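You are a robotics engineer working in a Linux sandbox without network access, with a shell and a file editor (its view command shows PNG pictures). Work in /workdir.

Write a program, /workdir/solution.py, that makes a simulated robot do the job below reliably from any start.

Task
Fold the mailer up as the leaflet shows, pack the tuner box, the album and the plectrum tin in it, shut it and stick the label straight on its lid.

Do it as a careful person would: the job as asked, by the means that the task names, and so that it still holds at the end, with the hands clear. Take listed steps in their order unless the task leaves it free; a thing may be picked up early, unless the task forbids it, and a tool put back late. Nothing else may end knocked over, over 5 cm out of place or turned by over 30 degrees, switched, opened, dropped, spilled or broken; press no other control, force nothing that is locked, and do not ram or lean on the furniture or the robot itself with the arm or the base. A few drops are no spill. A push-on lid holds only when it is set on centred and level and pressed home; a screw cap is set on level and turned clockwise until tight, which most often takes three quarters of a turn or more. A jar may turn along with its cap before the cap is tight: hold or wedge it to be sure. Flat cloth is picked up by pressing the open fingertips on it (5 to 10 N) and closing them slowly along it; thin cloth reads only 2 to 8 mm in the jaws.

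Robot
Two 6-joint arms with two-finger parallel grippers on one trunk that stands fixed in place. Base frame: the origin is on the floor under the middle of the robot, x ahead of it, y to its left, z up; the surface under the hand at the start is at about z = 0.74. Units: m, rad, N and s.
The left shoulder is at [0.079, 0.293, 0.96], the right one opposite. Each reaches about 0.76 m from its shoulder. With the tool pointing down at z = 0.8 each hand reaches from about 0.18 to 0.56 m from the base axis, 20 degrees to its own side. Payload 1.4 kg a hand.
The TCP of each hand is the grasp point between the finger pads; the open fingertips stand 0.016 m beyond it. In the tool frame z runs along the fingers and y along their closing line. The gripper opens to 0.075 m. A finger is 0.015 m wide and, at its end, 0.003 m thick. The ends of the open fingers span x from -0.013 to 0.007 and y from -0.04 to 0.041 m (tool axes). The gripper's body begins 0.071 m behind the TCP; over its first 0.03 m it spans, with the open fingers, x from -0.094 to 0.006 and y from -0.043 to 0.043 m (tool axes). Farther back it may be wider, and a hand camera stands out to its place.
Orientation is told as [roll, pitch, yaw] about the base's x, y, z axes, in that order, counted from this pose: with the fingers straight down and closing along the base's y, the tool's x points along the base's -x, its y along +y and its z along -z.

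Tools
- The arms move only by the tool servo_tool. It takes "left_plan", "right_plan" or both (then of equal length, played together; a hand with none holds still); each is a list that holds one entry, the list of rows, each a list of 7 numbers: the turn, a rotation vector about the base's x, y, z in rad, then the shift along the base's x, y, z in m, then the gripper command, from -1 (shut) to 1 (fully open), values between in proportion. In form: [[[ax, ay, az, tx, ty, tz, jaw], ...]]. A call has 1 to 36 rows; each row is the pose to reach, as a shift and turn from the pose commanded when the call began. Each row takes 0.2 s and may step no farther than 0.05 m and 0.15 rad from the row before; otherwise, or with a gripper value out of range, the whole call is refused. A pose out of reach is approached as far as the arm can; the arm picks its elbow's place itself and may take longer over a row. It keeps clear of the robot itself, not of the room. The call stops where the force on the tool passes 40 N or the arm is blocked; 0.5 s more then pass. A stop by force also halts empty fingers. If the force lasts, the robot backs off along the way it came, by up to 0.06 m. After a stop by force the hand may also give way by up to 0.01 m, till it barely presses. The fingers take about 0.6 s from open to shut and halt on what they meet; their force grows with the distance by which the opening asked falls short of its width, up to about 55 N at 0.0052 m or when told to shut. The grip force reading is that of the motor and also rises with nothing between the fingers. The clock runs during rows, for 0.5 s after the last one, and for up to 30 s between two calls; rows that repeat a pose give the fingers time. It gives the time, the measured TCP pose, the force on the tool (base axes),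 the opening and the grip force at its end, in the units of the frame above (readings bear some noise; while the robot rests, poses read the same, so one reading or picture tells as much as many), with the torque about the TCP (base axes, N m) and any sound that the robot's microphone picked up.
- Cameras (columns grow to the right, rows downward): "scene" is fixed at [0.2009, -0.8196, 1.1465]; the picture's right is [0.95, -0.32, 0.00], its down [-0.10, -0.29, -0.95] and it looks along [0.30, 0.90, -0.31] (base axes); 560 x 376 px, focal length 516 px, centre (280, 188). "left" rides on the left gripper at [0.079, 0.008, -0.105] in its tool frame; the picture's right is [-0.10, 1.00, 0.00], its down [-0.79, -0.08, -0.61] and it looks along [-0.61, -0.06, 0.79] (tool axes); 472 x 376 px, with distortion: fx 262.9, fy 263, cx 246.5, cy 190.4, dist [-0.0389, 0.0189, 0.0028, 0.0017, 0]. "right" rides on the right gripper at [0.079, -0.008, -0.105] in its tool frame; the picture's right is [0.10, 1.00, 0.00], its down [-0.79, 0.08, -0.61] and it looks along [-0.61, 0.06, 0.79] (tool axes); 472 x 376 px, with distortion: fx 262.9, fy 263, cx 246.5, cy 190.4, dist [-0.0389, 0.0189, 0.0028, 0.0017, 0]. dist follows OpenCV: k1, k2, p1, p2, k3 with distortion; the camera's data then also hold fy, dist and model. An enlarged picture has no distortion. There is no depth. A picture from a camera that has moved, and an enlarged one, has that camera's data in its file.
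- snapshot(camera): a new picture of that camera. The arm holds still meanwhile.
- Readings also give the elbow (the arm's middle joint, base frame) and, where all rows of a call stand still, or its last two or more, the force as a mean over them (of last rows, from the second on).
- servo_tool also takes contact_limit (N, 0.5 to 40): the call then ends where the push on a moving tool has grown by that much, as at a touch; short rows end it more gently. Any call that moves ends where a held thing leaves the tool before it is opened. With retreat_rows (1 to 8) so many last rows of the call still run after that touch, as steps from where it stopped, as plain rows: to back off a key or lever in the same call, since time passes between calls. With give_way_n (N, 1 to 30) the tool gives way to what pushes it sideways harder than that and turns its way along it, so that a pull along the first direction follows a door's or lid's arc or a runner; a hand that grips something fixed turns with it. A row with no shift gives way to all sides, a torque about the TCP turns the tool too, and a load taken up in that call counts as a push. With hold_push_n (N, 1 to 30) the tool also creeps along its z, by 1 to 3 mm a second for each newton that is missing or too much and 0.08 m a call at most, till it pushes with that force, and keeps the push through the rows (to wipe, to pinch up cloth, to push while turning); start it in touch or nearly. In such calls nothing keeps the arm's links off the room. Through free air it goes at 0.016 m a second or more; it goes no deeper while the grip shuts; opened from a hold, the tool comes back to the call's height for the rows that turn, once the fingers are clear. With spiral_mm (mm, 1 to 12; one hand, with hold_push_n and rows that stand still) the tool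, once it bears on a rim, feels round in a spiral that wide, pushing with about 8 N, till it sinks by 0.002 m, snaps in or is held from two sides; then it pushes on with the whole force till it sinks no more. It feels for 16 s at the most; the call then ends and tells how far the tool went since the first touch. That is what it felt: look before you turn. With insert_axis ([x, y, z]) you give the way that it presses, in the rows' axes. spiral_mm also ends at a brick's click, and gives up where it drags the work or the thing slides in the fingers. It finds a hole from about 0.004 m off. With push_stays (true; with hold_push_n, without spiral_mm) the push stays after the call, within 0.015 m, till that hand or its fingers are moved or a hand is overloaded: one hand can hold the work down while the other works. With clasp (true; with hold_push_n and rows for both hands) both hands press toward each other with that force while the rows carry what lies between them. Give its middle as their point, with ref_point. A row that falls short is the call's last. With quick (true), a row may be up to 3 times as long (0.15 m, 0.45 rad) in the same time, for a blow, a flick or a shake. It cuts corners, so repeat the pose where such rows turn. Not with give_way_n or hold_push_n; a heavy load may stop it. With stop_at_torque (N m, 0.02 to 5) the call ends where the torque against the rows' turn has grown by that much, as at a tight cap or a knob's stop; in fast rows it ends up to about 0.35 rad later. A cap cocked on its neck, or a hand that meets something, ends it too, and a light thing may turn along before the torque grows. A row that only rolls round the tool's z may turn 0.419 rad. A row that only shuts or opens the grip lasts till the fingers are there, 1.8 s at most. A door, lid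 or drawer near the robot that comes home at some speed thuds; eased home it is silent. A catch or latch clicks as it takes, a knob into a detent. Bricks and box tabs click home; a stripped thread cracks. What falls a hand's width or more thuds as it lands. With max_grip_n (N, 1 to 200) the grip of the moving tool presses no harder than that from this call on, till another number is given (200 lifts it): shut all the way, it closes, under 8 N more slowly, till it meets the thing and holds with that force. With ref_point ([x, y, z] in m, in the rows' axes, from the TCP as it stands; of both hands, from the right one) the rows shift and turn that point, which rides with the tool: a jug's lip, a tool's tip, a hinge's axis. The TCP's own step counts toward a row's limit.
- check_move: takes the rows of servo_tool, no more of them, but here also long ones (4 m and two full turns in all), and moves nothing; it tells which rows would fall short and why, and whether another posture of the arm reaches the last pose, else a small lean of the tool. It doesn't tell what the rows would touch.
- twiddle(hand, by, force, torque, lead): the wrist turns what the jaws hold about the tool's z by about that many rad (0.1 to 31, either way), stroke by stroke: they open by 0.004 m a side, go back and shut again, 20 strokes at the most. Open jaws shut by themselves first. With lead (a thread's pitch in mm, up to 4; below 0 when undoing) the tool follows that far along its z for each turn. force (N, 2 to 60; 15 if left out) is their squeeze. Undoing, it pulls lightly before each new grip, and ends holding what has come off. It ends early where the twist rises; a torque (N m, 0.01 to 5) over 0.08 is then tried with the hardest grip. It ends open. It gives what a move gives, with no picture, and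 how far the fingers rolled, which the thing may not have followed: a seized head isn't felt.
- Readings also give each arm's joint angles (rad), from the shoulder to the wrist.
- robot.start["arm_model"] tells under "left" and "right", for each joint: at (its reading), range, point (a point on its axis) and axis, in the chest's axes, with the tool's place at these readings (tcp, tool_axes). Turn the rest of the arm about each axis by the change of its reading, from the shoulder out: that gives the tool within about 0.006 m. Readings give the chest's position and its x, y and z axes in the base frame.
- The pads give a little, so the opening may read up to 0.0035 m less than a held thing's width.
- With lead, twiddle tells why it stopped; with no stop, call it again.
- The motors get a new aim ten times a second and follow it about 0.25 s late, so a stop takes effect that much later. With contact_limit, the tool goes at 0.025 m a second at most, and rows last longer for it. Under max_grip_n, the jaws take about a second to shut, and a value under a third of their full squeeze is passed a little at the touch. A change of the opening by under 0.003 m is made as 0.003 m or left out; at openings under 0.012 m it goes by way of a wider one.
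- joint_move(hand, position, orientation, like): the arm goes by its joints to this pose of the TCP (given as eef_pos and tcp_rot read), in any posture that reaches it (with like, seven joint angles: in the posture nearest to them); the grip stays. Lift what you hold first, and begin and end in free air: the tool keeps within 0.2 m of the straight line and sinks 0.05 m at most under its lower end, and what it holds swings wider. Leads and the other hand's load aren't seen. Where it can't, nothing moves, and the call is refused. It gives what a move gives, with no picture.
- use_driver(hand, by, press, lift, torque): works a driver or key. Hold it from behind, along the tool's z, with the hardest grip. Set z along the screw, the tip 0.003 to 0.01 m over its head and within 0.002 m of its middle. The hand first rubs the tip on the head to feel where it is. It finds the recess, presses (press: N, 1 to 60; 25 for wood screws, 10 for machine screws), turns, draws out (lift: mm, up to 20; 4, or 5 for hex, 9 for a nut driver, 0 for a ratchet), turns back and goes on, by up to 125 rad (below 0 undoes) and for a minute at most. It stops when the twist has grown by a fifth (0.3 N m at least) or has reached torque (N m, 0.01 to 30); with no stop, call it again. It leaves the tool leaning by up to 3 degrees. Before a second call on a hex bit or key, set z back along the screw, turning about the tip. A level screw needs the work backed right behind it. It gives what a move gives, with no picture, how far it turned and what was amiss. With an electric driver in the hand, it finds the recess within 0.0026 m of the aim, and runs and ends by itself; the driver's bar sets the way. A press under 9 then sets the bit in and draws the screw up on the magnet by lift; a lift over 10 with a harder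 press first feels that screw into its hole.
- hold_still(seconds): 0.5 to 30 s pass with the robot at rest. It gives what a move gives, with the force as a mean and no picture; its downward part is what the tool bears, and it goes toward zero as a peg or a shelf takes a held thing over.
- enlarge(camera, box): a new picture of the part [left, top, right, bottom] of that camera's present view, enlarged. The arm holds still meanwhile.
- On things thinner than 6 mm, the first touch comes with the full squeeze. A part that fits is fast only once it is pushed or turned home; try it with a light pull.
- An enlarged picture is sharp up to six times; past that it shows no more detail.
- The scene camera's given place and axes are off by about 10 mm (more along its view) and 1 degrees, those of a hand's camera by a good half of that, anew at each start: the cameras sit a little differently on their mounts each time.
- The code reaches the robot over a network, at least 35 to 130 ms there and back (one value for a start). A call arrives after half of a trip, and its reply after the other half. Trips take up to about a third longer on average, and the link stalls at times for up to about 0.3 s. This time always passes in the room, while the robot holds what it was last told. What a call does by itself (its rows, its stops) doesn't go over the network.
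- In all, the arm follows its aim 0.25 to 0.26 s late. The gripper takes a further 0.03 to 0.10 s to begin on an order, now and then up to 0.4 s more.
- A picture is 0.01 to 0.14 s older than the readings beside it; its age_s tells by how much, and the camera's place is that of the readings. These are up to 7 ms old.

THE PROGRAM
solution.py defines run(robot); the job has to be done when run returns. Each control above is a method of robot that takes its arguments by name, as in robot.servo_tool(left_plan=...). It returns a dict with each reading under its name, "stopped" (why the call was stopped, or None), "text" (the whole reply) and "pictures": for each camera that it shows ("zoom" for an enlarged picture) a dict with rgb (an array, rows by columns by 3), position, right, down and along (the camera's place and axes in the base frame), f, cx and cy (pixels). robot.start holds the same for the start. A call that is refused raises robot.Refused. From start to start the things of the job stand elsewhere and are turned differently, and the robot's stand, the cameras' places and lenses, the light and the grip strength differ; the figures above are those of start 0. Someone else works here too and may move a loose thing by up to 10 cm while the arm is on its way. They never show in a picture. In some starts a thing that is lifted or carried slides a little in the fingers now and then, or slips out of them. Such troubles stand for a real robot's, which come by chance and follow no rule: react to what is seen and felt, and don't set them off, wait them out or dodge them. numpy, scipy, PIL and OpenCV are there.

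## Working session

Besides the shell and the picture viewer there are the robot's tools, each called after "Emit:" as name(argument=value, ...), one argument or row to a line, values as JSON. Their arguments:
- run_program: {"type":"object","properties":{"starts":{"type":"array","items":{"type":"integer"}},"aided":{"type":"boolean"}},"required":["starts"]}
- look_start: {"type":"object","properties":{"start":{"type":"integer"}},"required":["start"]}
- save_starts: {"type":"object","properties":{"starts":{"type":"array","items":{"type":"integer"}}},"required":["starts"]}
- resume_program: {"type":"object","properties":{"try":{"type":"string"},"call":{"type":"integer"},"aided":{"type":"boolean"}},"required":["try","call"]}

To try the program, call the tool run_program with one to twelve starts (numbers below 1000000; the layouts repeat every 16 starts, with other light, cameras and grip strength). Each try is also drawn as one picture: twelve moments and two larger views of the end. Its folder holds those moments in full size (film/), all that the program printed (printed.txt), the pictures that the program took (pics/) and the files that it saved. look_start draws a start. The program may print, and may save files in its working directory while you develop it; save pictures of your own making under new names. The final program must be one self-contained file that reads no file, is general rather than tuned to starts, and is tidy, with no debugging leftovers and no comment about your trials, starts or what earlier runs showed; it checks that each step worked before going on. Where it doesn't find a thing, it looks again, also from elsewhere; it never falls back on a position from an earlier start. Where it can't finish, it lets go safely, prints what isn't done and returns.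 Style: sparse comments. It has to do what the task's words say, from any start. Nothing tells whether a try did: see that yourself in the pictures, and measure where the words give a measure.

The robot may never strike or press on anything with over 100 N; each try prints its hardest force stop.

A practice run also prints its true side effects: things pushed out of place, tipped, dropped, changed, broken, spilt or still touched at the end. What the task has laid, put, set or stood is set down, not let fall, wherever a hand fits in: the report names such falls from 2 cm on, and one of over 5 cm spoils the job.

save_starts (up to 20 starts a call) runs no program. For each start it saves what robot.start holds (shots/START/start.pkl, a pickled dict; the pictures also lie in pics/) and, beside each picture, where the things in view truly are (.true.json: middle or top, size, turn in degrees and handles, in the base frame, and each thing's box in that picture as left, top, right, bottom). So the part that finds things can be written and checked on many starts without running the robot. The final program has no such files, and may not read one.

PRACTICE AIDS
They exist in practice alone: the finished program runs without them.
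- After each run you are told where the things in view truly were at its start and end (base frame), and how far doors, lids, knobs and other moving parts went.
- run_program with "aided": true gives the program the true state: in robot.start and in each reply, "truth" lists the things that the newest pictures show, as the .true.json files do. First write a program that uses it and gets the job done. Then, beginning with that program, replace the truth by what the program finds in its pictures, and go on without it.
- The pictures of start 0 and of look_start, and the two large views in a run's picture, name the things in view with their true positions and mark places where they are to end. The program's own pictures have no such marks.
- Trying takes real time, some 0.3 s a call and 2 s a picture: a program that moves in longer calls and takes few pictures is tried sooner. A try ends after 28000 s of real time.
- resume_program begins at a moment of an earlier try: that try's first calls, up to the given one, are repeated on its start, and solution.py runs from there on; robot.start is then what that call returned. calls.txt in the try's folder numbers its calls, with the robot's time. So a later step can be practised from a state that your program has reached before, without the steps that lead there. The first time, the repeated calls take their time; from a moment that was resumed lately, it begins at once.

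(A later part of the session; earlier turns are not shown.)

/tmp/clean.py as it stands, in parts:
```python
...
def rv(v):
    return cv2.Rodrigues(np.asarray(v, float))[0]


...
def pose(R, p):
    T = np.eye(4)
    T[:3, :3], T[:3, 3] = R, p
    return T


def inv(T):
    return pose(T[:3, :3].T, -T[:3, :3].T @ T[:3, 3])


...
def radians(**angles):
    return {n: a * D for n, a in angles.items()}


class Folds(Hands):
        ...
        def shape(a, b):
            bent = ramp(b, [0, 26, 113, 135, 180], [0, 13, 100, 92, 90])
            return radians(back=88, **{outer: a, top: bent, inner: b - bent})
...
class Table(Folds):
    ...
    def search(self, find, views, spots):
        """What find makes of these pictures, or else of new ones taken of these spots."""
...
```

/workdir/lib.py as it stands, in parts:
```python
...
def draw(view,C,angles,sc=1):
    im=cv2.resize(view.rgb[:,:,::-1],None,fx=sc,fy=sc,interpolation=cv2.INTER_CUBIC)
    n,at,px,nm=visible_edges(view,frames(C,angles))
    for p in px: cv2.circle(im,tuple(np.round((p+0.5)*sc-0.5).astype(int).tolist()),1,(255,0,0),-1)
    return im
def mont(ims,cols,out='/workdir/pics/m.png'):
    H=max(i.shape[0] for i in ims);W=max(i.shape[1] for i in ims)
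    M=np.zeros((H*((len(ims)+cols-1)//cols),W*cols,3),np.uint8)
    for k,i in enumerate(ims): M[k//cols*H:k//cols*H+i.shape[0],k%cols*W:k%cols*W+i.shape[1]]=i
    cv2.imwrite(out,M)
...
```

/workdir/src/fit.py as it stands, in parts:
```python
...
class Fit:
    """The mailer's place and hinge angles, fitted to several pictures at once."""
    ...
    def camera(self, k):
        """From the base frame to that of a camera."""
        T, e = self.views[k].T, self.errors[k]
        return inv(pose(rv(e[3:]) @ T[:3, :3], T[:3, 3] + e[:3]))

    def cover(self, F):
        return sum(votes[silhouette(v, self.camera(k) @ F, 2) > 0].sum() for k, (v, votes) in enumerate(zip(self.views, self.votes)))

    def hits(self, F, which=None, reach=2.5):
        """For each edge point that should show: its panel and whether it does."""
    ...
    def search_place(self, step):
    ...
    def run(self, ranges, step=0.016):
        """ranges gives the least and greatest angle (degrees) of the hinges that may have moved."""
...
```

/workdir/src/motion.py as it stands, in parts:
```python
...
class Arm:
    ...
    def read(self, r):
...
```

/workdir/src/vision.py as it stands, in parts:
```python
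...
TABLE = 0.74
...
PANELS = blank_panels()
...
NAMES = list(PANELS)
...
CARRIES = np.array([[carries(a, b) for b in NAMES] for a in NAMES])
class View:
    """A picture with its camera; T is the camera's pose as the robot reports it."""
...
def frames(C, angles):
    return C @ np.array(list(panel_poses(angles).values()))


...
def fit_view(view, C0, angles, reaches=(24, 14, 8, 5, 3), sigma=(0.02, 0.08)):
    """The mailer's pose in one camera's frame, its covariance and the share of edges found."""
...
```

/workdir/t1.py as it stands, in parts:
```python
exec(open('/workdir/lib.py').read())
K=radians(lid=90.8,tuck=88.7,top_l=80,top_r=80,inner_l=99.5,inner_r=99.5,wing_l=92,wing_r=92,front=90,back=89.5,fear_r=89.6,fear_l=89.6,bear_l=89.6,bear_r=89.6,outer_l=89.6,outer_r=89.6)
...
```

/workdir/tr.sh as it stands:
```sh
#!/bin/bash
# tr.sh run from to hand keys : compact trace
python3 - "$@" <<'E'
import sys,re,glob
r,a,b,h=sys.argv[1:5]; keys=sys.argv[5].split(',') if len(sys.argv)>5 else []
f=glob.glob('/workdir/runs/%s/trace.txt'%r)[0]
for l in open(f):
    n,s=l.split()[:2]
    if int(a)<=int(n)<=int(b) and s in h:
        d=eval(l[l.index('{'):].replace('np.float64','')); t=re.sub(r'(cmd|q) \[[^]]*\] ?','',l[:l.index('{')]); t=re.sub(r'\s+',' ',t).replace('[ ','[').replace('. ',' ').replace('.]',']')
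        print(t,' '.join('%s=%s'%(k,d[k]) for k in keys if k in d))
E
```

```bash
cd /workdir; python3 - <<'E'
import cv2,numpy as np,glob
def mont(ims,cols,out):
    H=max(i.shape[0] for i in ims);W=max(i.shape[1] for i in ims)
    M=np.zeros((H*((len(ims)+cols-1)//cols),W*cols,3),np.uint8)
    for k,i in enumerate(ims): M[k//cols*H:k//cols*H+i.shape[0],k%cols*W:k%cols*W+i.shape[1]]=i
    cv2.imwrite(out,M)
fs=sorted(glob.glob('runs/103_start161/pics/*.png'))
fs=[f for f in fs if int(f.split('/')[-1][:3])<=796]
ims=[]
for f in fs[-35:]:
    i=cv2.resize(cv2.imread(f),(285,220),interpolation=cv2.INTER_AREA); cv2.putText(i,f.split('/')[-1],(3,16),0,0.6,(255,255,255),2); ims.append(i)
mont(ims,7,'pics/m.png')
E
awk '$1>=690' runs/103_start161/calls.txt | awk '{printf "%s:%s:%s ",$1,$2,substr($4,1,3)}'
```

```text
690:1371.1:enl 691:1371.2:enl 692:1382.5:ser 693:1383.3:ser 694:1384.1:ser 695:1384.2:sna 696:1387.1:ser 697:1388.5:ser 698:1389.9:ser 699:1390.7:ser 700:1402.2:ser 701:1405.9:ser 702:1406.0:sna 703:1413.9:ser 704:1415.5:ser 705:1419.1:hol 706:1422.7:ser 707:1430.9:ser 708:1434.7:ser 709:1437.2:ser 710:1438.3:ser 711:1443.6:ser 712:1443.7:enl 713:1443.7:enl 714:1443.8:enl 715:1455.5:ser 716:1456.3:ser 717:1456.3:sna 718:1458.6:ser 719:1460.0:ser 720:1461.3:ser 721:1462.1:ser 722:1472.8:ser 723:1476.6:ser 724:1477.4:ser 725:1478.2:ser 726:1478.3:sna 727:1486.2:ser 728:1488.0:ser 729:1491.6:hol 730:1495.7:ser 731:1503.9:ser 732:1507.7:ser 733:1510.3:ser 734:1511.3:ser 735:1517.2:ser 736:1517.2:enl 737:1517.3:enl 738:1517.4:enl 739:1518.2:enl 740:1518.3:enl 741:1518.3:enl 742:1530.1:ser 743:1531.1:ser 744:1531.8:ser 745:1531.9:sna 746:1534.8:ser 747:1536.2:ser 748:1537.6:ser 749:1538.4:ser 750:1549.9:ser 751:1553.9:ser 752:1554.7:ser 753:1555.5:ser 754:1555.5:sna 755:1563.6:ser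 756:1565.6:ser 757:1569.1:hol 758:1572.8:ser 759:1580.9:ser 760:1584.7:ser 761:1587.3:ser 762:1588.3:ser 763:1594.0:ser 764:1594.0:enl 765:1594.1:enl 766:1594.2:enl 767:1595.0:enl 768:1595.1:enl 769:1595.2:enl 770:1602.3:ser 771:1603.1:ser 772:1603.8:ser 773:1603.9:sna 774:1606.4:ser 775:1607.8:ser 776:1608.5:ser 777:1609.5:ser 778:1609.6:enl 779:1609.7:sna 780:1609.8:enl 781:1611.4:ser 782:1612.4:ser 783:1617.6:ser 784:1617.7:enl 785:1617.8:enl 786:1617.8:enl 787:1628.4:ser 788:1629.2:ser 789:1630.0:ser 790:1630.0:sna 791:1633.0:ser 792:1634.3:ser 793:1635.7:ser 794:1636.5:ser 795:1646.6:ser 796:1650.4:ser 797:1651.2:ser 798:1652.0:ser 799:1652.0:sna 800:1660.0:ser 801:1661.7:ser 802:1665.3:hol 803:1669.0:ser 804:1677.2:ser 805:1681.2:ser 806:1683.8:ser 807:1684.7:ser 808:1690.5:ser 809:1690.6:enl 810:1690.7:enl 811:1690.8:enl 812:1691.7:enl 813:1691.7:enl 814:1691.8:enl 815:1704.3:ser 816:1705.2:ser 817:1705.9:ser 818:1706.0:sna 819:1709.0:ser 820:1710.3:ser 821:1711.7:ser 822:1712.5:ser 823:1723.3:ser 824:1727.1:ser 825:1728.0:ser 826:1728.8:ser 827:1728.9:sna 828:1736.8:ser 829:1738.0:ser 830:1741.6:hol 831:1745.2:ser 832:1753.3:ser 833:1757.1:ser 834:1759.7:ser 835:1760.7:ser 836:1766.5:ser 837:1766.6:enl 838:1766.7:enl 839:1766.7:enl 
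```

View /workdir/pics/m.png

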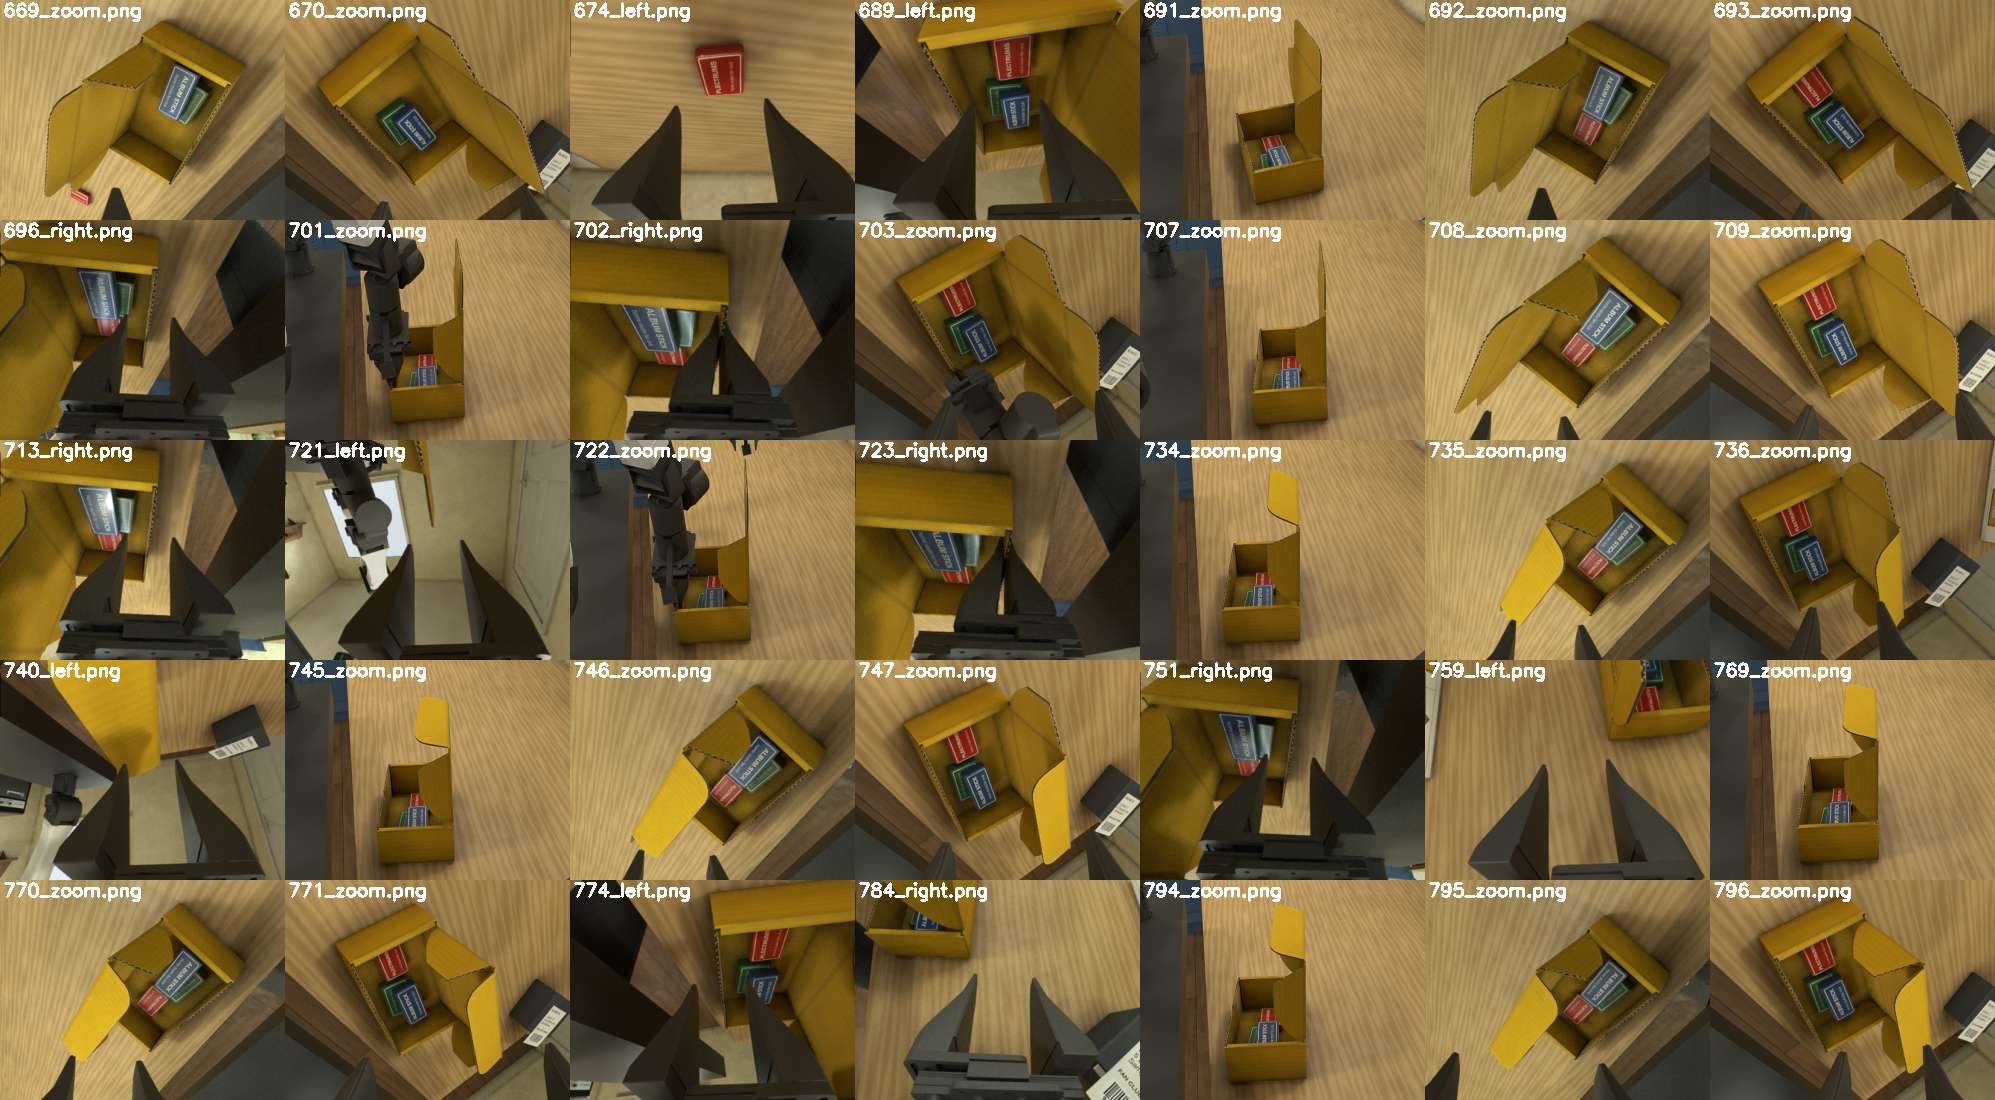

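```bash
cd /workdir; grep -E "look (7[3-9]|8)[0-9]+ " runs/101_start128/log.txt | cut -c1-150; python3 - <<'E'
import glob,re
res=[]
for f in glob.glob('runs/*/trace.txt'):
    seq=[]
    for l in open(f):
        m=re.search(r"'(wing_[lr])': (?:np.float64\()?(-?[\d.]+)",l)
        for m in re.finditer(r"'(wing_[lr])': (?:np.float64\()?(-?[\d.]+)",l):
            if 100<float(m[2])<150: seq.append((int(l.split()[0]),m[1]))
    if len(seq)>=2: res.append((int(f.split('/')[1].split('_')[0]),f,seq[:8]))
for r in sorted(res): print(r)
E
```

```text
  look 755 3 share 0.66 moved [-4. 10.] 1.5 err lid 0/None(0.5) wing_r 28/None(0.8)
  look 758 3 share 0.65 moved [-0. -0.] -0.1 err lid 0/None(0.4) wing_r 28/None(0.8)
  look 769 3 share 0.58 moved [-7. 11.] 1.0 err 
  look 773 3 share 0.57 moved [-3.  1.] 0.0 err 
  look 779 3 share 0.67 moved [ 1. -1.] -0.1 err front 89/None(0.9)
  look 804 3 share 0.60 moved [ 1. 11.] 3.9 err lid 3/None(0.3) wing_r 29/None(0.9)
  look 807 3 share 0.59 moved [ 0. -0.] 0.0 err lid 3/None(0.3) wing_r 29/None(0.9)
  look 833 3 share 0.67 moved [-1. 13.] 3.5 err lid 3/None(0.4) wing_r 30/None(0.8)
  look 836 3 share 0.67 moved [ 0. -0.] -0.0 err lid 3/None(0.4) wing_r 30/None(0.8)
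  look 847 3 share 0.55 moved [-8. 11.] 1.2 err 
  look 851 3 share 0.59 moved [ 0. -1.] -0.2 err 
  look 857 3 share 0.68 moved [ 2. -5.] -0.5 err front 89/None(0.9)
  look 883 3 share 0.61 moved [ 1. 15.] 3.4 err lid 2/None(0.3) wing_r 29/None(0.9)
(64, 'runs/064_start3/trace.txt', [(369, 'wing_l'), (369, 'wing_l'), (370, 'wing_l'), (370, 'wing_l'), (371, 'wing_l'), (371, 'wing_l'), (404, 'wing_r'), (404, 'wing_r')])
```

```bash
cd /workdir; ls -d runs/06[0-9]* runs/07[0-2]*; ./tr.sh 064_start3 360 374 l lid,wing_l,back,box;  ./tr.sh 064_start3 392 408 r lid,wing_r,back,box
```

```text
runs/060_start3
runs/061_start3
runs/062_start3
runs/063_start3
runs/064_start3
runs/065_start3
runs/066_start3
runs/067_start3
runs/068_start3
runs/069_start3
runs/070_start3
runs/071_start3
runs/072_start3
363 l goal [113.1 191.5 120 ] at [112.5 190.4 118.8] push [0 0 0] F [-4.8 -2.1 -0.5] w 0.0504  wing_l=-1.1 back=89.4
365 l goal [99.9 141.7 120 ] at [95.7 141.1 109.3] push [-3.5 -0 0.1] F [4.7 2.2 -0.6] w 0.0504  wing_l=3.5
366 l goal [75.5 134.6 120.7] at [68.9 134.8 112.6] push [-2.8 -2.1 0.1] F [4.7 4.1 -0.9] w 0.05  wing_l=21.7
367 l goal [65.9 114.7 121.1] at [63.9 113.6 117.5] push [-1.1 -3.3 0 ] F [4.2 3.7 -1.3] w 0.0619  wing_l=54.1
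368 l goal [59.4 102 121.2] at [62.1 104.4 117.8] push [0 -3.5 0 ] F [3.5 6.2 -1.7] w 0.0587  wing_l=69.5
369 l goal [58.3 77.7 121.3] at [54.9 73.8 118.1] push [0.6 -3.4 -0 ] F [2.1 2.6 -1.9] w 0.0443  lid=-1.5 wing_l=122.0 back=90.8
370 l goal [58 58 125.2] at [55.9 58.1 120.7] push [0.4 -2 -0 ] F [2.9 3 -1.8] w 0.0331  lid=-1.8 wing_l=140.7 back=90.0
371 l goal [57.1 37.8 129.2] at [56 41.2 124 ] push [0 0 0] F [2.5 1.7 -1.3] w 0.0302  lid=-2.0 wing_l=149.2 back=90.1
373 l goal [61.9 37.8 129.1] at [59.6 40.5 126.6] push [0 0 0] F [-4.4 0.2 0.8] w 0.0205  lid=-2.0 wing_l=160.8 back=89.7
396 r goal [113 -190.4 119.4] at [111.2 -192.2 115.7] push [0 0 0] F [1.1 0.9 1.7] w 0.05  back=89.5
397 r goal [113 -190.4 119.4] at [112.2 -191.5 115.3] push [0 0 0] F [2.9 -0.7 -1 ] w 0.05  back=89.5
398 r goal [113 -190.4 119.4] at [112.3 -191.2 115.6] push [0 0 0] F [2 -0.6 -1 ] w 0.05  back=89.5
400 r goal [99.6 -141.7 119.9] at [87.6 -143.5 114.4] push [-3.5 0 0.1] F [4.5 -1.1 -0.1] w 0.05  wing_r=7.7
401 r goal [75.2 -135 120.4] at [70 -139 115.3] push [-2.8 2.1 0.1] F [3.9 -2.9 -0.6] w 0.0497  wing_r=21.2
402 r goal [65.6 -114.8 120.9] at [62.2 -115.5 119.8] push [-1.1 3.3 0 ] F [2.4 -3.1 -1.5] w 0.0623  wing_r=57.9
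403 r goal [59.1 -101.8 120.9] at [63.8 -104.6 120.9] push [0 3.5 0 ] F [3.1 -4 -0.8] w 0.059  wing_r=76.9
404 r goal [58 -76.2 121 ] at [56.4 -75.5 120.1] push [0.6 3.4 -0 ] F [-2.7 -2.9 1 ] w 0.0443  lid=-1.2 wing_r=121.6 back=90.9
405 r goal [57.6 -56.4 125 ] at [56.9 -56.7 124.9] push [0.3 2 -0 ] F [-2.1 -2.3 0.2] w 0.0328  lid=-1.7 wing_r=143.0 back=90.3
406 r goal [56.7 -35.9 129 ] at [57.9 -41.1 124.8] push [0 0 0] F [-1.7 -1.3 1.1] w 0.0292  lid=-1.3 wing_r=152.2 back=90.1
408 r goal [61.5 -36.9 128.9] at [60.7 -40.4 125.5] push [0 0 0] F [-3.1 -0.7 1.3] w 0.0202  lid=-2.0 wing_r=162.1 back=90.3
```

```bash
cd /workdir; for f in $(ls keep_*.py /tmp/src_*/folds.py 2>/dev/null); do echo "$f: $(grep -h "give = \|0.1005 + " $f | tr -s ' ' | cut -c1-190 | tr '\n' '|')"; done; grep -l "wing of the lid\|wing doesn" runs/*/log.txt; python3 - <<'E'
import glob,re
for f in sorted(glob.glob('runs/*/trace.txt')):
    r=int(f.split('/')[1].split('_')[0])
    if not 64<=r<=100: continue
    out=[]
    for l in open(f):
        try:
            go=[float(x) for x in re.search(r'goal \[([^]]*)\]',l)[1].split()]; w=float(re.search(r' w ([\d.]+)',l)[1])
        except: continue
        h=l.split()[1]
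        if abs(abs(go[1])-38)<4 and go[2]>115 and 0.015<w<0.025:
            m=re.search(r"'wing_%s': (?:np.float64\()?(-?[\d.]+)"%h,l); at=[float(x) for x in re.search(r'at \[([^]]*)\]',l)[1].split()]
            out.append((l.split()[0],h,m and m[1],[round(a-b) for a,b in zip(at,go)]))
    if out: print(f[5:-10],out)
E
```

```text
/tmp/src_096/folds.py:  give = ramp(a, [0, 18, 54, 90, 126], [-0.003, 0.01, 0.01, 0.006, 0]) # the lid yields to the push| keys.append((a, 0.056, 0.1005 + 0.041 * c + 0.0015 * n, 0.041 * n - 0.0015 * c + give,|
/tmp/src_097/folds.py:  give = ramp(a, [0, 18, 54, 90, 126], [-0.003, 0.01, 0.01, 0.006, 0]) # the lid yields to the push| keys.append((a, 0.056, 0.1005 + 0.041 * c + 0.0015 * n, 0.041 * n - 0.0015 * c + give,|
/tmp/src_101/folds.py:  give = ramp(a, [0, 18, 54, 90, 126], [-0.003, 0.01, 0.01, 0.006, 0]) # the lid yields to the push| keys.append((a, 0.056, 0.1005 + 0.041 * c + 0.0015 * n, 0.041 * n - 0.0015 * c + give,|
/tmp/src_102/folds.py:  give = ramp(a, [0, 18, 54, 90, 126], [-0.003, 0.01, 0.01, 0.006, 0]) # the lid yields to the push| keys.append((a, 0.056, 0.1005 + (0.041 + more / 2) * c + 0.0015 * n, 0.041 * n - 0.0015 * c + give + more,|
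keep_077.py:  keys.append((a, 0.056, 0.1005 + 0.041 * c + 0.0015 * n, 0.041 * n - 0.0015 * c - 0.003 * (a < 90), ramp(a, [54, 72, 108, 126], [0.05, 0.062, 0.058, 0.044]), 3.5))|
keep_084.py:  keys.append((a, 0.056, 0.1005 + 0.041 * c + 0.0015 * n, 0.041 * n - 0.0015 * c - 0.003 * (a < 90), ramp(a, [54, 72, 108, 126], [0.05, 0.062, 0.058, 0.044]), 3.5))|
keep_090.py:  give = ramp(a, [0, 18, 54, 90, 126], [-0.003, 0.01, 0.01, 0.006, 0]) # the lid yields to the push| keys.append((a, 0.056, 0.1005 + 0.041 * c + 0.0015 * n, 0.041 * n - 0.0015 * c + give,|
keep_095.py:  give = ramp(a, [0, 18, 54, 90, 126], [-0.003, 0.01, 0.01, 0.006, 0]) # the lid yields to the push| keys.append((a, 0.056, 0.1005 + 0.041 * c + 0.0015 * n, 0.041 * n - 0.0015 * c + give,|
keep_096.py:  give = ramp(a, [0, 18, 54, 90, 126], [-0.003, 0.01, 0.01, 0.006, 0]) # the lid yields to the push| keys.append((a, 0.056, 0.1005 + 0.041 * c + 0.0015 * n, 0.041 * n - 0.0015 * c + give,|
keep_097.py:  give = ramp(a, [0, 18, 54, 90, 126], [-0.003, 0.01, 0.01, 0.006, 0]) # the lid yields to the push| keys.append((a, 0.056, 0.1005 + 0.041 * c + 0.0015 * n, 0.041 * n - 0.0015 * c + give,|
keep_098.py:  give = ramp(a, [0, 18, 54, 90, 126], [-0.003, 0.01, 0.01, 0.006, 0]) # the lid yields to the push| keys.append((a, 0.056, 0.1005 + 0.041 * c + 0.0015 * n, 0.041 * n - 0.0015 * c + give,|
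keep_101.py:  give = ramp(a, [0, 18, 54, 90, 126], [-0.003, 0.01, 0.01, 0.006, 0]) # the lid yields to the push| keys.append((a, 0.056, 0.1005 + 0.041 * c + 0.0015 * n, 0.041 * n - 0.0015 * c + give,|
keep_102.py:  give = ramp(a, [0, 18, 54, 90, 126], [-0.003, 0.01, 0.01, 0.006, 0]) # the lid yields to the push| keys.append((a, 0.056, 0.1005 + (0.041 + more / 2) * c + 0.0015 * n, 0.041 * n - 0.0015 * c + give + more,|
keep_103_clean.py:  give = ramp(a, [0, 18, 54, 90, 126], [-0.003, 0.01, 0.01, 0.006, 0]) # the lid yields to the push| keys.append((a, 0.056, 0.1005 + (0.041 + more / 2) * c + 0.0015 * n, 0.041 * n - 0.0015 * c + give + more,|
runs/084_start33/log.txt
runs/084_start36/log.txt
runs/084_start46/log.txt
runs/084_start47/log.txt
runs/101_start128/log.txt
064_start3 [('373', 'l', '160.8', [-2, 3, -2]), ('408', 'r', '162.1', [-1, -4, -3])]
077_start0 [('578', 'l', '161.4', [-4, 0, -3]), ('603', 'r', '160.7', [-1, -4, -3])]
077_start2 [('584', 'l', '163.7', [0, 2, -1]), ('609', 'r', '160.7', [-2, -2, -4])]
078_start11 [('577', 'l', '160.5', [1, 4, -2]), ('602', 'r', '161.2', [-3, -7, -8])]
078_start12 [('583', 'l', '161.5', [0, 3, -3]), ('608', 'r', '161.4', [-1, -4, -4])]
078_start5 [('587', 'l', '163.4', [0, 5, -2]), ('612', 'r', '161.3', [0, -4, -3])]
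082_start11 [('596', 'l', '161.0', [1, 3, -3]), ('623', 'r', '161.6', [-4, -5, -8])]
084_start33 [('564', 'l', '163.5', [0, 4, -5]), ('589', 'r', '21.5', [10, -4, -1]), ('617', 'r', '163.6', [0, -2, -4])]
084_start36 [('794', 'l', '160.5', [0, 4, -3]), ('819', 'r', '10.4', [4, -2, 0]), ('847', 'r', '11.0', [2, -1, 1]), ('896', 'r', '22.2', [7, -5, 0]), ('923', 'r', '23.7', [7, -3, -1])]
084_start38 [('576', 'l', '160.9', [3, 4, -3]), ('601', 'r', '161.7', [2, -1, -4])]
084_start41 [('610', 'l', '160.6', [1, 2, -2]), ('634', 'r', '160.7', [-2, -4, -6])]
084_start46 [('659', 'l', '160.9', [-1, 2, -2]), ('684', 'r', '19.4', [8, -5, 0]), ('711', 'r', '163.0', [0, -2, -2])]
084_start47 [('627', 'l', '161.0', [2, 3, -2]), ('651', 'r', '20.5', [10, -6, -2]), ('694', 'r', '160.9', [0, -5, -4])]
090_start48 [('600', 'l', '161.5', [1, 2, 0]), ('624', 'r', '161.4', [0, -3, -2])]
090_start50 [('593', 'l', '161.1', [0, 1, 0]), ('618', 'r', '160.9', [1, -5, -5])]
090_start51 [('594', 'l', '161.0', [0, 3, -2]), ('619', 'r', '162.2', [-3, -3, -3])]
090_start52 [('923', 'l', '164.2', [2, 4, -1]), ('947', 'r', '162.8', [-2, -4, -4])]
090_start53 [('672', 'l', '160.9', [-1, 3, -2]), ('697', 'r', '161.0', [1, -3, -4])]
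090_start55 [('627', 'l', '161.9', [1, 1, 0]), ('667', 'r', '161.0', [0, -2, -3])]
090_start56 [('597', 'l', '161.3', [2, 4, -2]), ('622', 'r', '160.7', [2, -4, -2])]
090_start57 [('566', 'l', '161.8', [1, 2, -2]), ('591', 'r', '162.2', [-3, -4, -4])]
090_start58 [('528', 'l', '161.9', [2, 3, -3]), ('553', 'r', '161.5', [-2, -3, -1])]
090_start60 [('687', 'l', '161.6', [1, 3, -2]), ('729', 'r', '164.3', [-1, -2, -4])]
090_start61 [('590', 'l', '162.1', [2, 1, -1]), ('615', 'r', '162.5', [-3, -8, -6])]
095_start56 [('591', 'l', '163.8', [3, 3, -1]), ('616', 'r', '161.2', [1, -3, -4])]
095_start59 [('660', 'l', '160.8', [2, 4, -3]), ('685', 'r', '161.5', [0, -2, -5])]
095_start65 [('562', 'l', '162.2', [0, 3, -4]), ('587', 'r', '161.8', [-2, -2, -2])]
095_start66 [('558', 'l', '163.0', [1, 1, 0]), ('582', 'r', '161.6', [-3, -1, -4])]
095_start67 [('596', 'l', '161.1', [0, 4, -3]), ('621', 'r', '164.3', [-4, -6, -5])]
095_start68 [('718', 'l', '163.4', [-1, 5, -6]), ('742', 'r', '161.6', [-2, -2, -3])]
095_start69 [('592', 'l', '161.3', [0, 3, -3]), ('617', 'r', '162.2', [0, -3, -3])]
095_start77 [('621', 'l', '161.1', [-1, 5, -4]), ('646', 'r', '163.1', [-3, -5, -4])]
095_start78 [('537', 'l', '162.4', [0, 2, -2]), ('562', 'r', '161.3', [-2, -3, -3])]
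095_start79 [('584', 'l', '161.0', [2, 4, -2]), ('608', 'r', '161.4', [2, 0, -2])]
096_start70 [('561', 'l', '162.7', [-1, 5, -4]), ('586', 'r', '162.9', [-3, -3, -4])]
096_start79 [('615', 'l', '162.1', [3, 3, -1]), ('640', 'r', '161.4', [0, -4, -4])]
096_start80 [('641', 'l', '160.9', [0, 5, -3]), ('666', 'r', '163.7', [-2, -4, -3])]
096_start84 [('610', 'l', '163.5', [0, 2, -1]), ('651', 'r', '161.1', [-2, -3, -3])]
096_start86 [('601', 'l', '161.7', [1, 1, -1]), ('626', 'r', '162.5', [-2, -5, -6])]
096_start87 [('650', 'l', '160.0', [3, 9, -3]), ('674', 'r', '161.6', [-2, -3, -2])]
096_start89 [('611', 'l', '160.9', [2, 6, -6]), ('634', 'r', '161.6', [-2, -4, -4])]
096_start90 [('580', 'l', '161.5', [1, 4, -5]), ('604', 'r', '161.6', [-1, -2, -3])]
096_start91 [('645', 'l', '161.2', [-1, 3, -4]), ('670', 'r', '163.9', [0, -1, -4])]
096_start92 [('668', 'l', '163.8', [1, 4, -5]), ('692', 'r', '161.0', [-2, -3, -4])]
097_start107 [('677', 'l', '160.8', [2, 4, -3]), ('702', 'r', '161.3', [-1, -3, -5])]
097_start109 [('768', 'l', '161.1', [0, 3, -3]), ('793', 'r', '165.0', [4, -2, -10])]
097_start65 [('595', 'l', '162.5', [0, 3, -4]), ('620', 'r', '162.0', [-1, -2, -4])]
097_start80 [('656', 'l', '162.7', [-1, 3, -3]), ('681', 'r', '161.8', [1, -1, -3])]
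097_start87 [('655', 'l', '161.3', [1, 4, -2]), ('679', 'r', '161.9', [-2, -2, -2])]
097_start95 [('673', 'l', '161.6', [0, 2, -2]), ('698', 'r', '163.8', [-1, -2, -2])]
```

```bash
cd /workdir; ./tr.sh 084_start33 584 592 lr lid,wing_r,back,box;  ./tr.sh 084_start36 816 821 lr lid,wing_r,back,box; ./tr.sh 084_start46 681 686 lr lid,wing_r,back,box; ./tr.sh 101_start128 738 748 lr none;  ./tr.sh 102_start128 652 661 lr none; ls -d runs/08[4-9]*
```

```text
584 r goal [111.4 -190.4 119.7] at [107.6 -189.9 116.7] push [0 0 0] F [0.5 0.6 0.3] w 0.0501  wing_r=-0.9 back=89.9 box=[1.6, -2.5, -1.3, 2.0]
585 r goal [111.4 -190.4 119.7] at [111.7 -189.5 117.7] push [0 0 0] F [-2.4 1.2 1.2] w 0.0501  wing_r=-0.9 back=89.9 box=[1.6, -2.5, -1.3, 2.0]
586 r goal [111.4 -190.4 119.7] at [114.5 -190.4 120 ] push [0 0 0] F [-0.6 0.5 -1.1] w 0.0501  wing_r=-0.9 back=89.9 box=[0.6, -2.6, -1.3, 2.0]
589 r goal [59.5 -37.2 131.3] at [69.6 -41.7 130.7] push [0 0 0] F [-0.6 -1.4 1.2] w 0.0198  lid=7.4 wing_r=21.5 back=95.4 box=[4.2, 4.2, 0.3, 5.0]
589 l goal [-67.5 59.5 37 ] at [-68.9 60.5 36.7] push [0 0 -12] F [0.4 0.5 14 ] w 0.0024  lid=7.4 wing_r=21.5 back=95.4 box=[4.2, 4.2, 0.3, 5.0]
591 r goal [53.3 -150.6 131.6] at [52 -150.1 130.6] push [0 0 0] F [1.6 0.7 -0.7] w 0.0705  wing_r=21.2 box=[-0.4, 0.5, -1.7, 3.0]
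591 l goal [-67.5 59.5 37 ] at [-70.1 60.3 36.7] push [0 0 -12] F [1.4 0.6 14.7] w 0.0024  wing_r=21.2 box=[-0.4, 0.5, -1.7, 3.0]
816 r goal [113 -190.4 118.3] at [117.3 -191.5 120.1] push [0 0 0] F [-0 0.1 -1.1] w 0.0502  back=89.6 box=[-1.6, -2.1, 0.1, 2.0]
819 r goal [61 -36.4 131.9] at [64.5 -38.7 131.8] push [0 0 0] F [-1.2 -0.8 0.3] w 0.0206  lid=4.9 wing_r=10.4 back=91.2 box=[3.9, 6.0, -0.3, 5.0]
819 l goal [-62.6 64 37.2] at [-63.8 65.2 36.6] push [0 0 -12] F [0.2 -0.2 11.6] w 0.0023  lid=4.9 wing_r=10.4 back=91.2 box=[3.9, 6.0, -0.3, 5.0]
821 r goal [54.8 -149.9 132 ] at [57.5 -148.4 135.5] push [0 0 0] F [3.4 0.8 -0.3] w 0.0699  wing_r=16.9 box=[-0.6, 0.6, -3.3, 5.0]
821 l goal [-62.6 64 37.2] at [-65 64.1 36.6] push [0 0 -12] F [0.2 0.6 13.2] w 0.0026  wing_r=16.9 box=[-0.6, 0.6, -3.3, 5.0]
681 r goal [112.5 -190.5 118.6] at [114.5 -190.1 120 ] push [0 0 0] F [-0.3 1 -0.3] w 0.0497  back=89.6 box=[-2.9, -2.1, -0.3, 1.0]
684 r goal [61.6 -37.7 127.1] at [70 -42.6 127.6] push [0 0 0] F [-0.4 -1.3 1 ] w 0.0207  lid=7.8 wing_r=19.4 back=94.4 box=[3.2, 2.3, 0.6, 3.0]
684 l goal [-61.7 60.5 36.9] at [-63.7 61.5 36.5] push [0 0 -12] F [1 -0.7 14.3] w 0.0023  lid=7.8 wing_r=19.4 back=94.4 box=[3.2, 2.3, 0.6, 3.0]
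686 r goal [55.4 -151.1 127.4] at [54.9 -150.2 126.6] push [0 0 0] F [3.3 -0.5 -1.6] w 0.0695  wing_r=26.6 box=[-3.7, -2.8, -3.4, 2.0]
686 l goal [-61.7 60.5 36.9] at [-65.4 61.4 36.7] push [0 0 -12] F [0.4 1.1 14.5] w 0.0025  wing_r=26.6 box=[-3.7, -2.8, -3.4, 2.0]
739 r goal [110.3 -190.4 120.6] at [105.2 -194.4 115.1] push [0 0 0] F [-0.4 -0.4 1.5] w 0.0498  
740 r goal [110.3 -190.4 120.6] at [109.1 -193.5 115.9] push [0 0 0] F [-0.2 1 -0.1] w 0.0498  
741 r goal [110.3 -190.4 120.6] at [111.9 -191.8 119.1] push [0 0 0] F [-0.3 -1.1 -1 ] w 0.0498  
745 r goal [58.6 -37.3 128.1] at [74.1 -52.7 126.8] push [0 0 0] F [0.8 -7.8 -0.5] w 0.0201  
745 l goal [-62.7 56.5 37.8] at [-67.1 63.4 38.7] push [0 0 -12] F [0.5 5.1 14.9] w 0.0027  
745 r goal [58.6 -37.3 128.1] at [74.1 -52.7 126.8] push [0 0 0] F [0.8 -7.8 -0.5] w 0.0201  
745 l goal [-62.7 56.5 37.8] at [-67.1 63.4 38.7] push [0 0 -12] F [0.5 5.1 14.9] w 0.0027  
747 r goal [52.3 -150.7 128.3] at [46.9 -147.6 127.4] push [0 0 0] F [2 -0.1 -1.2] w 0.0699  
747 l goal [-62.7 56.5 37.8] at [-71.2 63.6 37.2] push [0 0 -12] F [0.4 1.8 14.2] w 0.0024  
652 l goal [-70.2 56.7 35.9] at [-70.6 57.2 35.8] push [0 0 -12] F [1.1 -0.9 15 ] w 0.0024  
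654 r goal [110.5 -190.4 120.4] at [107.1 -190 116.8] push [0 0 0] F [0.8 -0.1 1 ] w 0.0501  
655 r goal [110.5 -190.4 120.4] at [109.9 -189.8 117.4] push [0 0 0] F [0.3 0.1 -1.1] w 0.0501  
656 r goal [110.5 -190.4 120.4] at [109.9 -189.8 118.8] push [0 0 0] F [0.5 1.3 -2.7] w 0.0501  
659 r goal [59.2 -37.1 128.6] at [57.3 -38.6 127.1] push [0 0 0] F [-2.3 -0.5 0.8] w 0.0204  
659 l goal [-66.4 59.2 35.9] at [-67.9 59.7 36.1] push [0 0 -12] F [2.4 -1.3 14.3] w 0.0024  
661 r goal [53 -150.6 128.8] at [50.8 -151.7 126.2] push [0 0 0] F [1 -0.2 -1.8] w 0.0702  
661 l goal [-66.4 59.2 35.9] at [-68.2 59.5 36 ] push [0 0 -12] F [1.7 -1.1 15.8] w 0.0024  
runs/084_start33
runs/084_start36
runs/084_start38
runs/084_start39
runs/084_start41
runs/084_start42
runs/084_start46
runs/084_start47
runs/085_start39
runs/086_start39
runs/087_start39
runs/088_start39
runs/089_start39
```

```bash
cd /workdir; sed -n 88,260p src/vision.py
```

```text
class View:
    """A picture with its camera; T is the camera's pose as the robot reports it."""

    def __init__(self, pic):
        self.rgb = np.asarray(pic["rgb"])
        U, _, V = np.linalg.svd(np.array([pic["right"], pic["down"], pic["along"]]).T)
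        self.T = pose(U @ V, pic["position"])
        self.f = np.array([pic["f"], pic.get("fy", pic["f"])])
        self.c = np.array([pic["cx"], pic["cy"]]) - 0.5
        self.dist = np.array(pic.get("dist", [0.0] * 5), float)
        self.size = np.array(self.rgb.shape[1::-1])
        im = cv2.GaussianBlur(self.rgb.astype(np.float32), (0, 0), 0.6)
        self.im = im
        self.yellow = np.minimum(im[..., 0], im[..., 1] * 1.25) - 1.6 * im[..., 2]
        self.blocked = np.zeros(self.rgb.shape[:2], np.uint8)

    def project(self, Q):
        """Pixels of points given in the camera's frame."""
        p = Q[..., :2] / np.maximum(Q[..., 2:], 1e-3)
        x, y = p[..., 0], p[..., 1]
        k1, k2, p1, p2, _ = self.dist
        r = np.minimum(x * x + y * y, 2.5)
        g = 1 + k1 * r + k2 * r * r
        p = np.stack([x * g + 2 * p1 * x * y + p2 * (r + 2 * x * x), y * g + p1 * (r + 2 * y * y) + 2 * p2 * x * y], -1)
        return p * self.f + self.c

    def sample(self, im, px):
        px = np.asarray(px, np.float32)
        grid = px if px.ndim == 3 else px[None]
        out = cv2.remap(im, grid[..., 0], grid[..., 1], cv2.INTER_LINEAR, borderMode=cv2.BORDER_REPLICATE)
        return out if px.ndim == 3 else out[0]

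    def free(self, px, margin=3):
        ok = np.all((px > margin) & (px < self.size - 1 - margin), -1)
        return ok & (self.sample(self.blocked, np.clip(px, -9, 999)) == 0)


def frames(C, angles):
    return C @ np.array(list(panel_poses(angles).values()))


def each(F, P):
    return np.einsum("nij,nj->ni", F[:, :3, :3], P) + F[:, :3, 3]


def silhouette(view, F, shrink=1):
    """The pixels that the mailer covers, for F = its panels' poses in the camera's frame."""
    mask = np.zeros(view.size[::-1] // shrink, np.uint8)
    Q = [app(T, outline) for T, outline in zip(F, OUTLINES)]
    px = (np.clip(view.project(np.vstack(Q)), -4000, 4000) + 0.5) / shrink - 0.5
    for q, p in zip(Q, np.split(np.round(px * 16).astype(np.int32), np.cumsum([len(q) for q in Q]))):
        if q[:, 2].min() > 0.01:
            cv2.fillConvexPoly(mask, p, 1, shift=4)
    return mask


def visible_edges(view, F, which=None):
    """Where a camera should see card end: panel, place on it, pixel, and the normal there that leads off the card."""
    i = np.arange(len(RIM_PANEL)) if which is None else np.flatnonzero(which[RIM_PANEL])
    eyes = -np.einsum("pji,pj->pi", F[:, :3, :3], F[:, :3, 3])
    sight = eyes[RIM_PANEL[i]] - RIM_AT[i]
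    sight /= np.linalg.norm(sight, axis=1)[:, None]
    cut = RIM_CUT[i] & (np.sum(sight * RIM_OUT[i], 1) > 0.2)
    face = np.r_[np.sign(sight[:, 2]), -np.sign(sight[cut, 2])]
    i, keep, cut = np.r_[i, i[cut]], np.r_[cut | (np.abs(sight[:, 2]) > 0.1), cut[cut]], np.r_[cut, cut[cut]]
    panel, at = RIM_PANEL[i], RIM_AT[i] + MID * face[:, None] * Z
    Q = each(F[panel], at)
    px = view.project(Q)
    keep &= (Q[:, 2] > 0.03) & view.free(px)
    i, panel, at, Q, px, face, cut = [a[keep] for a in (i, panel, at, Q, px, face, cut)]
    if not len(i):
        return panel, at, px, px
    ray = Q @ F[:, :3, :3]
    t = (MID - eyes[:, 2:]) / (ray[..., 2] + 1e-12)
    hit = eyes[:, None] + t[..., None] * ray
    hit[..., 2] = 1
    hidden = (t > 0) & ((1 - t) * np.linalg.norm(Q, axis=1) > 0.0025) & ((hit @ BOUNDS.transpose(0, 2, 1)).max(2) < 0)
    hidden[panel, np.arange(len(panel))] = False
    along = view.project(each(F[panel], at + 1e-4 * RIM_ALONG[i])) - px
    off = view.project(each(F[panel], at + 1e-4 * np.where(cut[:, None], -face[:, None] * Z, RIM_OUT[i]))) - px
    normal = np.c_[along[:, 1], -along[:, 0]] / (np.linalg.norm(along, axis=1)[:, None] + 1e-12)
    normal *= np.sign(np.sum(normal * off, 1))[:, None]
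    mask, step = silhouette(view, F), (2 + 0.002 * view.f[0] / Q[:, 2:]) * normal
    keep = ~hidden.any(0) & (view.sample(mask, px - step) > 0) & (cut | (view.sample(mask, px + step) == 0))
    return panel[keep], at[keep], px[keep], normal[keep]


def find_steps(view, px, normal, reach, tone=None):
    """Along each normal, the nearest clear step from card (or what is bright in tone) to something else."""
    if not len(px):
        return px, np.zeros(0, bool)
    s = np.arange(-reach - 2, reach + 2.01, 0.5)
    line = px[:, None] + s[None, :, None] * normal[:, None]
    y = view.sample(view.yellow if tone is None else tone, line)
    drop = (y[:, :-4] - y[:, 4:]) / (np.maximum(y[:, :-4], 0) + 25) * (y[:, :-4] > 12)
    slope = (y[:, :-4] - y[:, 4:]) * (drop > 0.2) * view.free(line[:, 2:-2], 1)
    s = s[2:-2]
    k = np.clip(np.argmax(slope * np.exp(-0.5 * (s / (0.6 * reach)) ** 2), 1), 1, len(s) - 2)
    i = np.arange(len(px))
    for _ in range(3):
        k = np.clip(k + (slope[i, k + 1] > slope[i, k]) - (slope[i, k - 1] > slope[i, k]), 1, len(s) - 2)
    a, b, c = slope[i, k - 1], slope[i, k], slope[i, k + 1]
    sub = np.clip(0.25 * (c - a) / np.maximum(2 * b - a - c, 1e-6), -0.5, 0.5)
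    return px + (s[k] + sub)[:, None] * normal, b > 0


def nudge(T, x):
    return T @ pose(rv(x[3:6]), x[:3])


def fit_view(view, C0, angles, reaches=(24, 14, 8, 5, 3), sigma=(0.02, 0.08)):
    """The mailer's pose in one camera's frame, its covariance and the share of edges found."""
    x, scale = np.zeros(6), np.repeat(sigma, 3)
    for reach in reaches:
        panel, at, px, normal = visible_edges(view, frames(nudge(C0, x), angles))
        if len(px) < 30:
            return C0, np.diag(scale ** 2), 0.0
        seen, ok = find_steps(view, px, normal, reach)
        P, seen, normal = each(frames(np.eye(4), angles)[panel[ok]], at[ok]), seen[ok], normal[ok]

        def res(x):
            return np.r_[np.sum((view.project(app(nudge(C0, x), P)) - seen) * normal, 1), x / scale]
        r = least_squares(res, x, loss="cauchy", f_scale=reach / 5, x_scale=scale, max_nfev=15)
        x = r.x
    return nudge(C0, x), 4 * np.linalg.inv(r.jac.T @ r.jac + np.diag(scale ** -2.0)), np.sum(np.abs(r.fun[:-6]) < 1) / len(px)


def card_mask(view):
    r, g, b = np.moveaxis(view.im, 2, 0)
    warm = (r > 60) & (r > 0.9 * g) & (g > 0.55 * r) & (b < 0.8 * g) & (view.blocked == 0)
    if warm.sum() < 500:
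        return warm, warm
    ratio = np.clip(b / (g + 1), 0, 1)
    cut = cv2.threshold((ratio[warm] * 255).astype(np.uint8), 0, 1, cv2.THRESH_OTSU)[0] / 255
    card = warm & (ratio < np.clip(cut, 0.3, 0.52))
    return card, warm & ~card


def find_blank(view, step=0.004):
    """Coarse pose of the flat blank on the table, by matching its shape against the yellow."""
    x, y = np.meshgrid(np.arange(-0.1, 1.05, step), np.arange(-0.7, 0.6, step), indexing="ij")
    Q = app(inv(view.T), np.stack([x, y, 0 * x + TABLE + THICK], -1))
    px = view.project(Q)
    card, table = card_mask(view)
    seen = view.free(px) & (Q[..., 2] > 0.05) & (np.linalg.norm(Q[..., :2], axis=-1) < 1.3 * Q[..., 2])
    votes = (view.sample(card.astype(np.float32) - table, px) * seen).astype(np.float32)
    n, best = int(0.34 / step), (-np.inf, None)
    for yaw in np.arange(-60, 61, 3) * D:
        R, shape = rv(Z * yaw), np.zeros((2 * n + 1, 2 * n + 1), np.float32)
        for p in PANELS.values():
            cv2.fillPoly(shape, [np.round(((p[3] @ R[:2, :2].T)[:, ::-1] / step + n) * 16).astype(np.int32)], 1, shift=4)
        score = cv2.matchTemplate(votes, shape, cv2.TM_CCORR)
        i, j = np.unravel_index(score.argmax(), score.shape)
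        if score[i, j] > best[0]:
            best = score[i, j], pose(R, [x[i + n, 0], y[0, j + n], TABLE])
    return best[1]


FINGER_OUTLINE = np.array([[5.6, 18.5, -54], [5.3, 7.8, -27.7], [5, 3.3, -0.6], [5, 0.5, 0], [-7.3, 0.5, 0], [-32.7, 1.2, -30]]) / 1000


def finger_edges(view, camera, width, reach):
    """The fingers' silhouettes: model points, where they are seen and the normals there."""
    P, along = [], []
    for s in (-1, 1):
        W = (FINGER_OUTLINE + [0, width / 2, 0]) * [1, s, 1]
        for a, b, n in zip(W, W[1:], (10, 12, 2, 4, 14)):
            P.append(a + (b - a) * ((np.arange(n) + 0.5) / n)[:, None])
            along.append(np.tile(unit(b - a) * s, (n, 1)))
    P, along, C = np.vstack(P), np.vstack(along), inv(camera)
    px = view.project(app(C, P))
    t = view.project(app(C, P + 1e-4 * along)) - px
    normal = np.c_[-t[:, 1], t[:, 0]] / np.linalg.norm(t, axis=1)[:, None]
```

```bash
cd /workdir; cat > /tmp/e171.py <<'E'
exec(open('/workdir/lib.py').read())
def load(f):
    p=json.load(open(f+'.json')); p['rgb']=cv2.imread(f+'.png')[:,:,::-1].copy(); v=View(p); v.arm=None; return v
ang=dict.fromkeys(PANELS,0.0); ang.update(radians(front=89,back=89.5,tuck=83,wing_l=35))
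for n in 'lr': ang.update(radians(**{'outer_'+n:89.6,'top_'+n:88,'inner_'+n:91.5,'fear_'+n:89.6,'bear_'+n:89.6}))
locked={n for n in ang if n not in('lid','tuck','wing_l','wing_r')}
M=pose(rv(Z*-4*D),[0.36,0.01,TABLE])
vs=[load('runs/103_start171/pics/%d_zoom'%n) for n in (702,703,704)]
for v in vs:
    f=Fit([v],M,ang,locked); f.search_place(0.024); 
    C,_,sh=fit_view(v,inv(v.T)@f.M,ang); C,_,sh=fit_view(v,C,ang,(8,5,3,3)); print(sh)
    v.T=M@inv(C)
vs[1].arm=vs[2].arm=True
rng={"lid": (-24, 24), 'wing_l': (-9, 129)}
ims=[]
for e in (95,35):
    f=Fit(vs,M,{**ang,'wing_l':e*D},locked).run(rng,0.012)
    print(e,{k:round(f.angles[k]/D) for k in ('lid','tuck','wing_l')},f.share)
    ims+=[draw(v,f.camera(k)@f.M,f.angles,1.2) for k,v in enumerate(vs)]
mont(ims,3)
name='wing_l';which=CARRIES[NAMES.index(name)]
for a in range(-9,130,6):
    F=frames(f.M,{**f.angles,name:a*D})
    h=f.hits(F,which,3.5)[1]
    print(a, round(0.3*f.cover(F),1), round(np.sum(h-0.35),1), len(h))
pickle.dump((vs,M,ang,locked),open('/tmp/v171.pkl','wb'))
E
python3 /tmp/e171.py
```

```text
0.3803088803088803
0.46949602122015915
0.48608534322820035
95 {'lid': 1, 'tuck': 84, 'wing_l': 132} 0.6978751660026561
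35 {'lid': 1, 'tuck': 84, 'wing_l': 32} 0.7153792623521225
-9 1267.4 -22.2 69
-3 1280.0 -22.6 73
3 1293.6 -19.3 75
9 1307.9 -10.6 39
15 1321.6 -8.9 37
21 1333.0 -5.9 37
27 1344.5 2.5 33
33 1355.6 16.6 27
39 1355.3 -1.4 21
45 1349.6 -5.4 24
51 1349.6 -10.6 36
57 1349.6 -10.7 65
63 1349.2 -8.5 73
69 1347.9 -7.4 81
75 1347.0 2.9 103
81 1346.1 1.6 104
87 1345.4 1.6 104
93 1345.3 1.6 104
99 1346.1 1.9 103
105 1347.0 6.0 97
111 1348.3 12.4 79
117 1349.2 11.7 75
123 1349.6 8.5 70
129 1349.6 12.5 70
```

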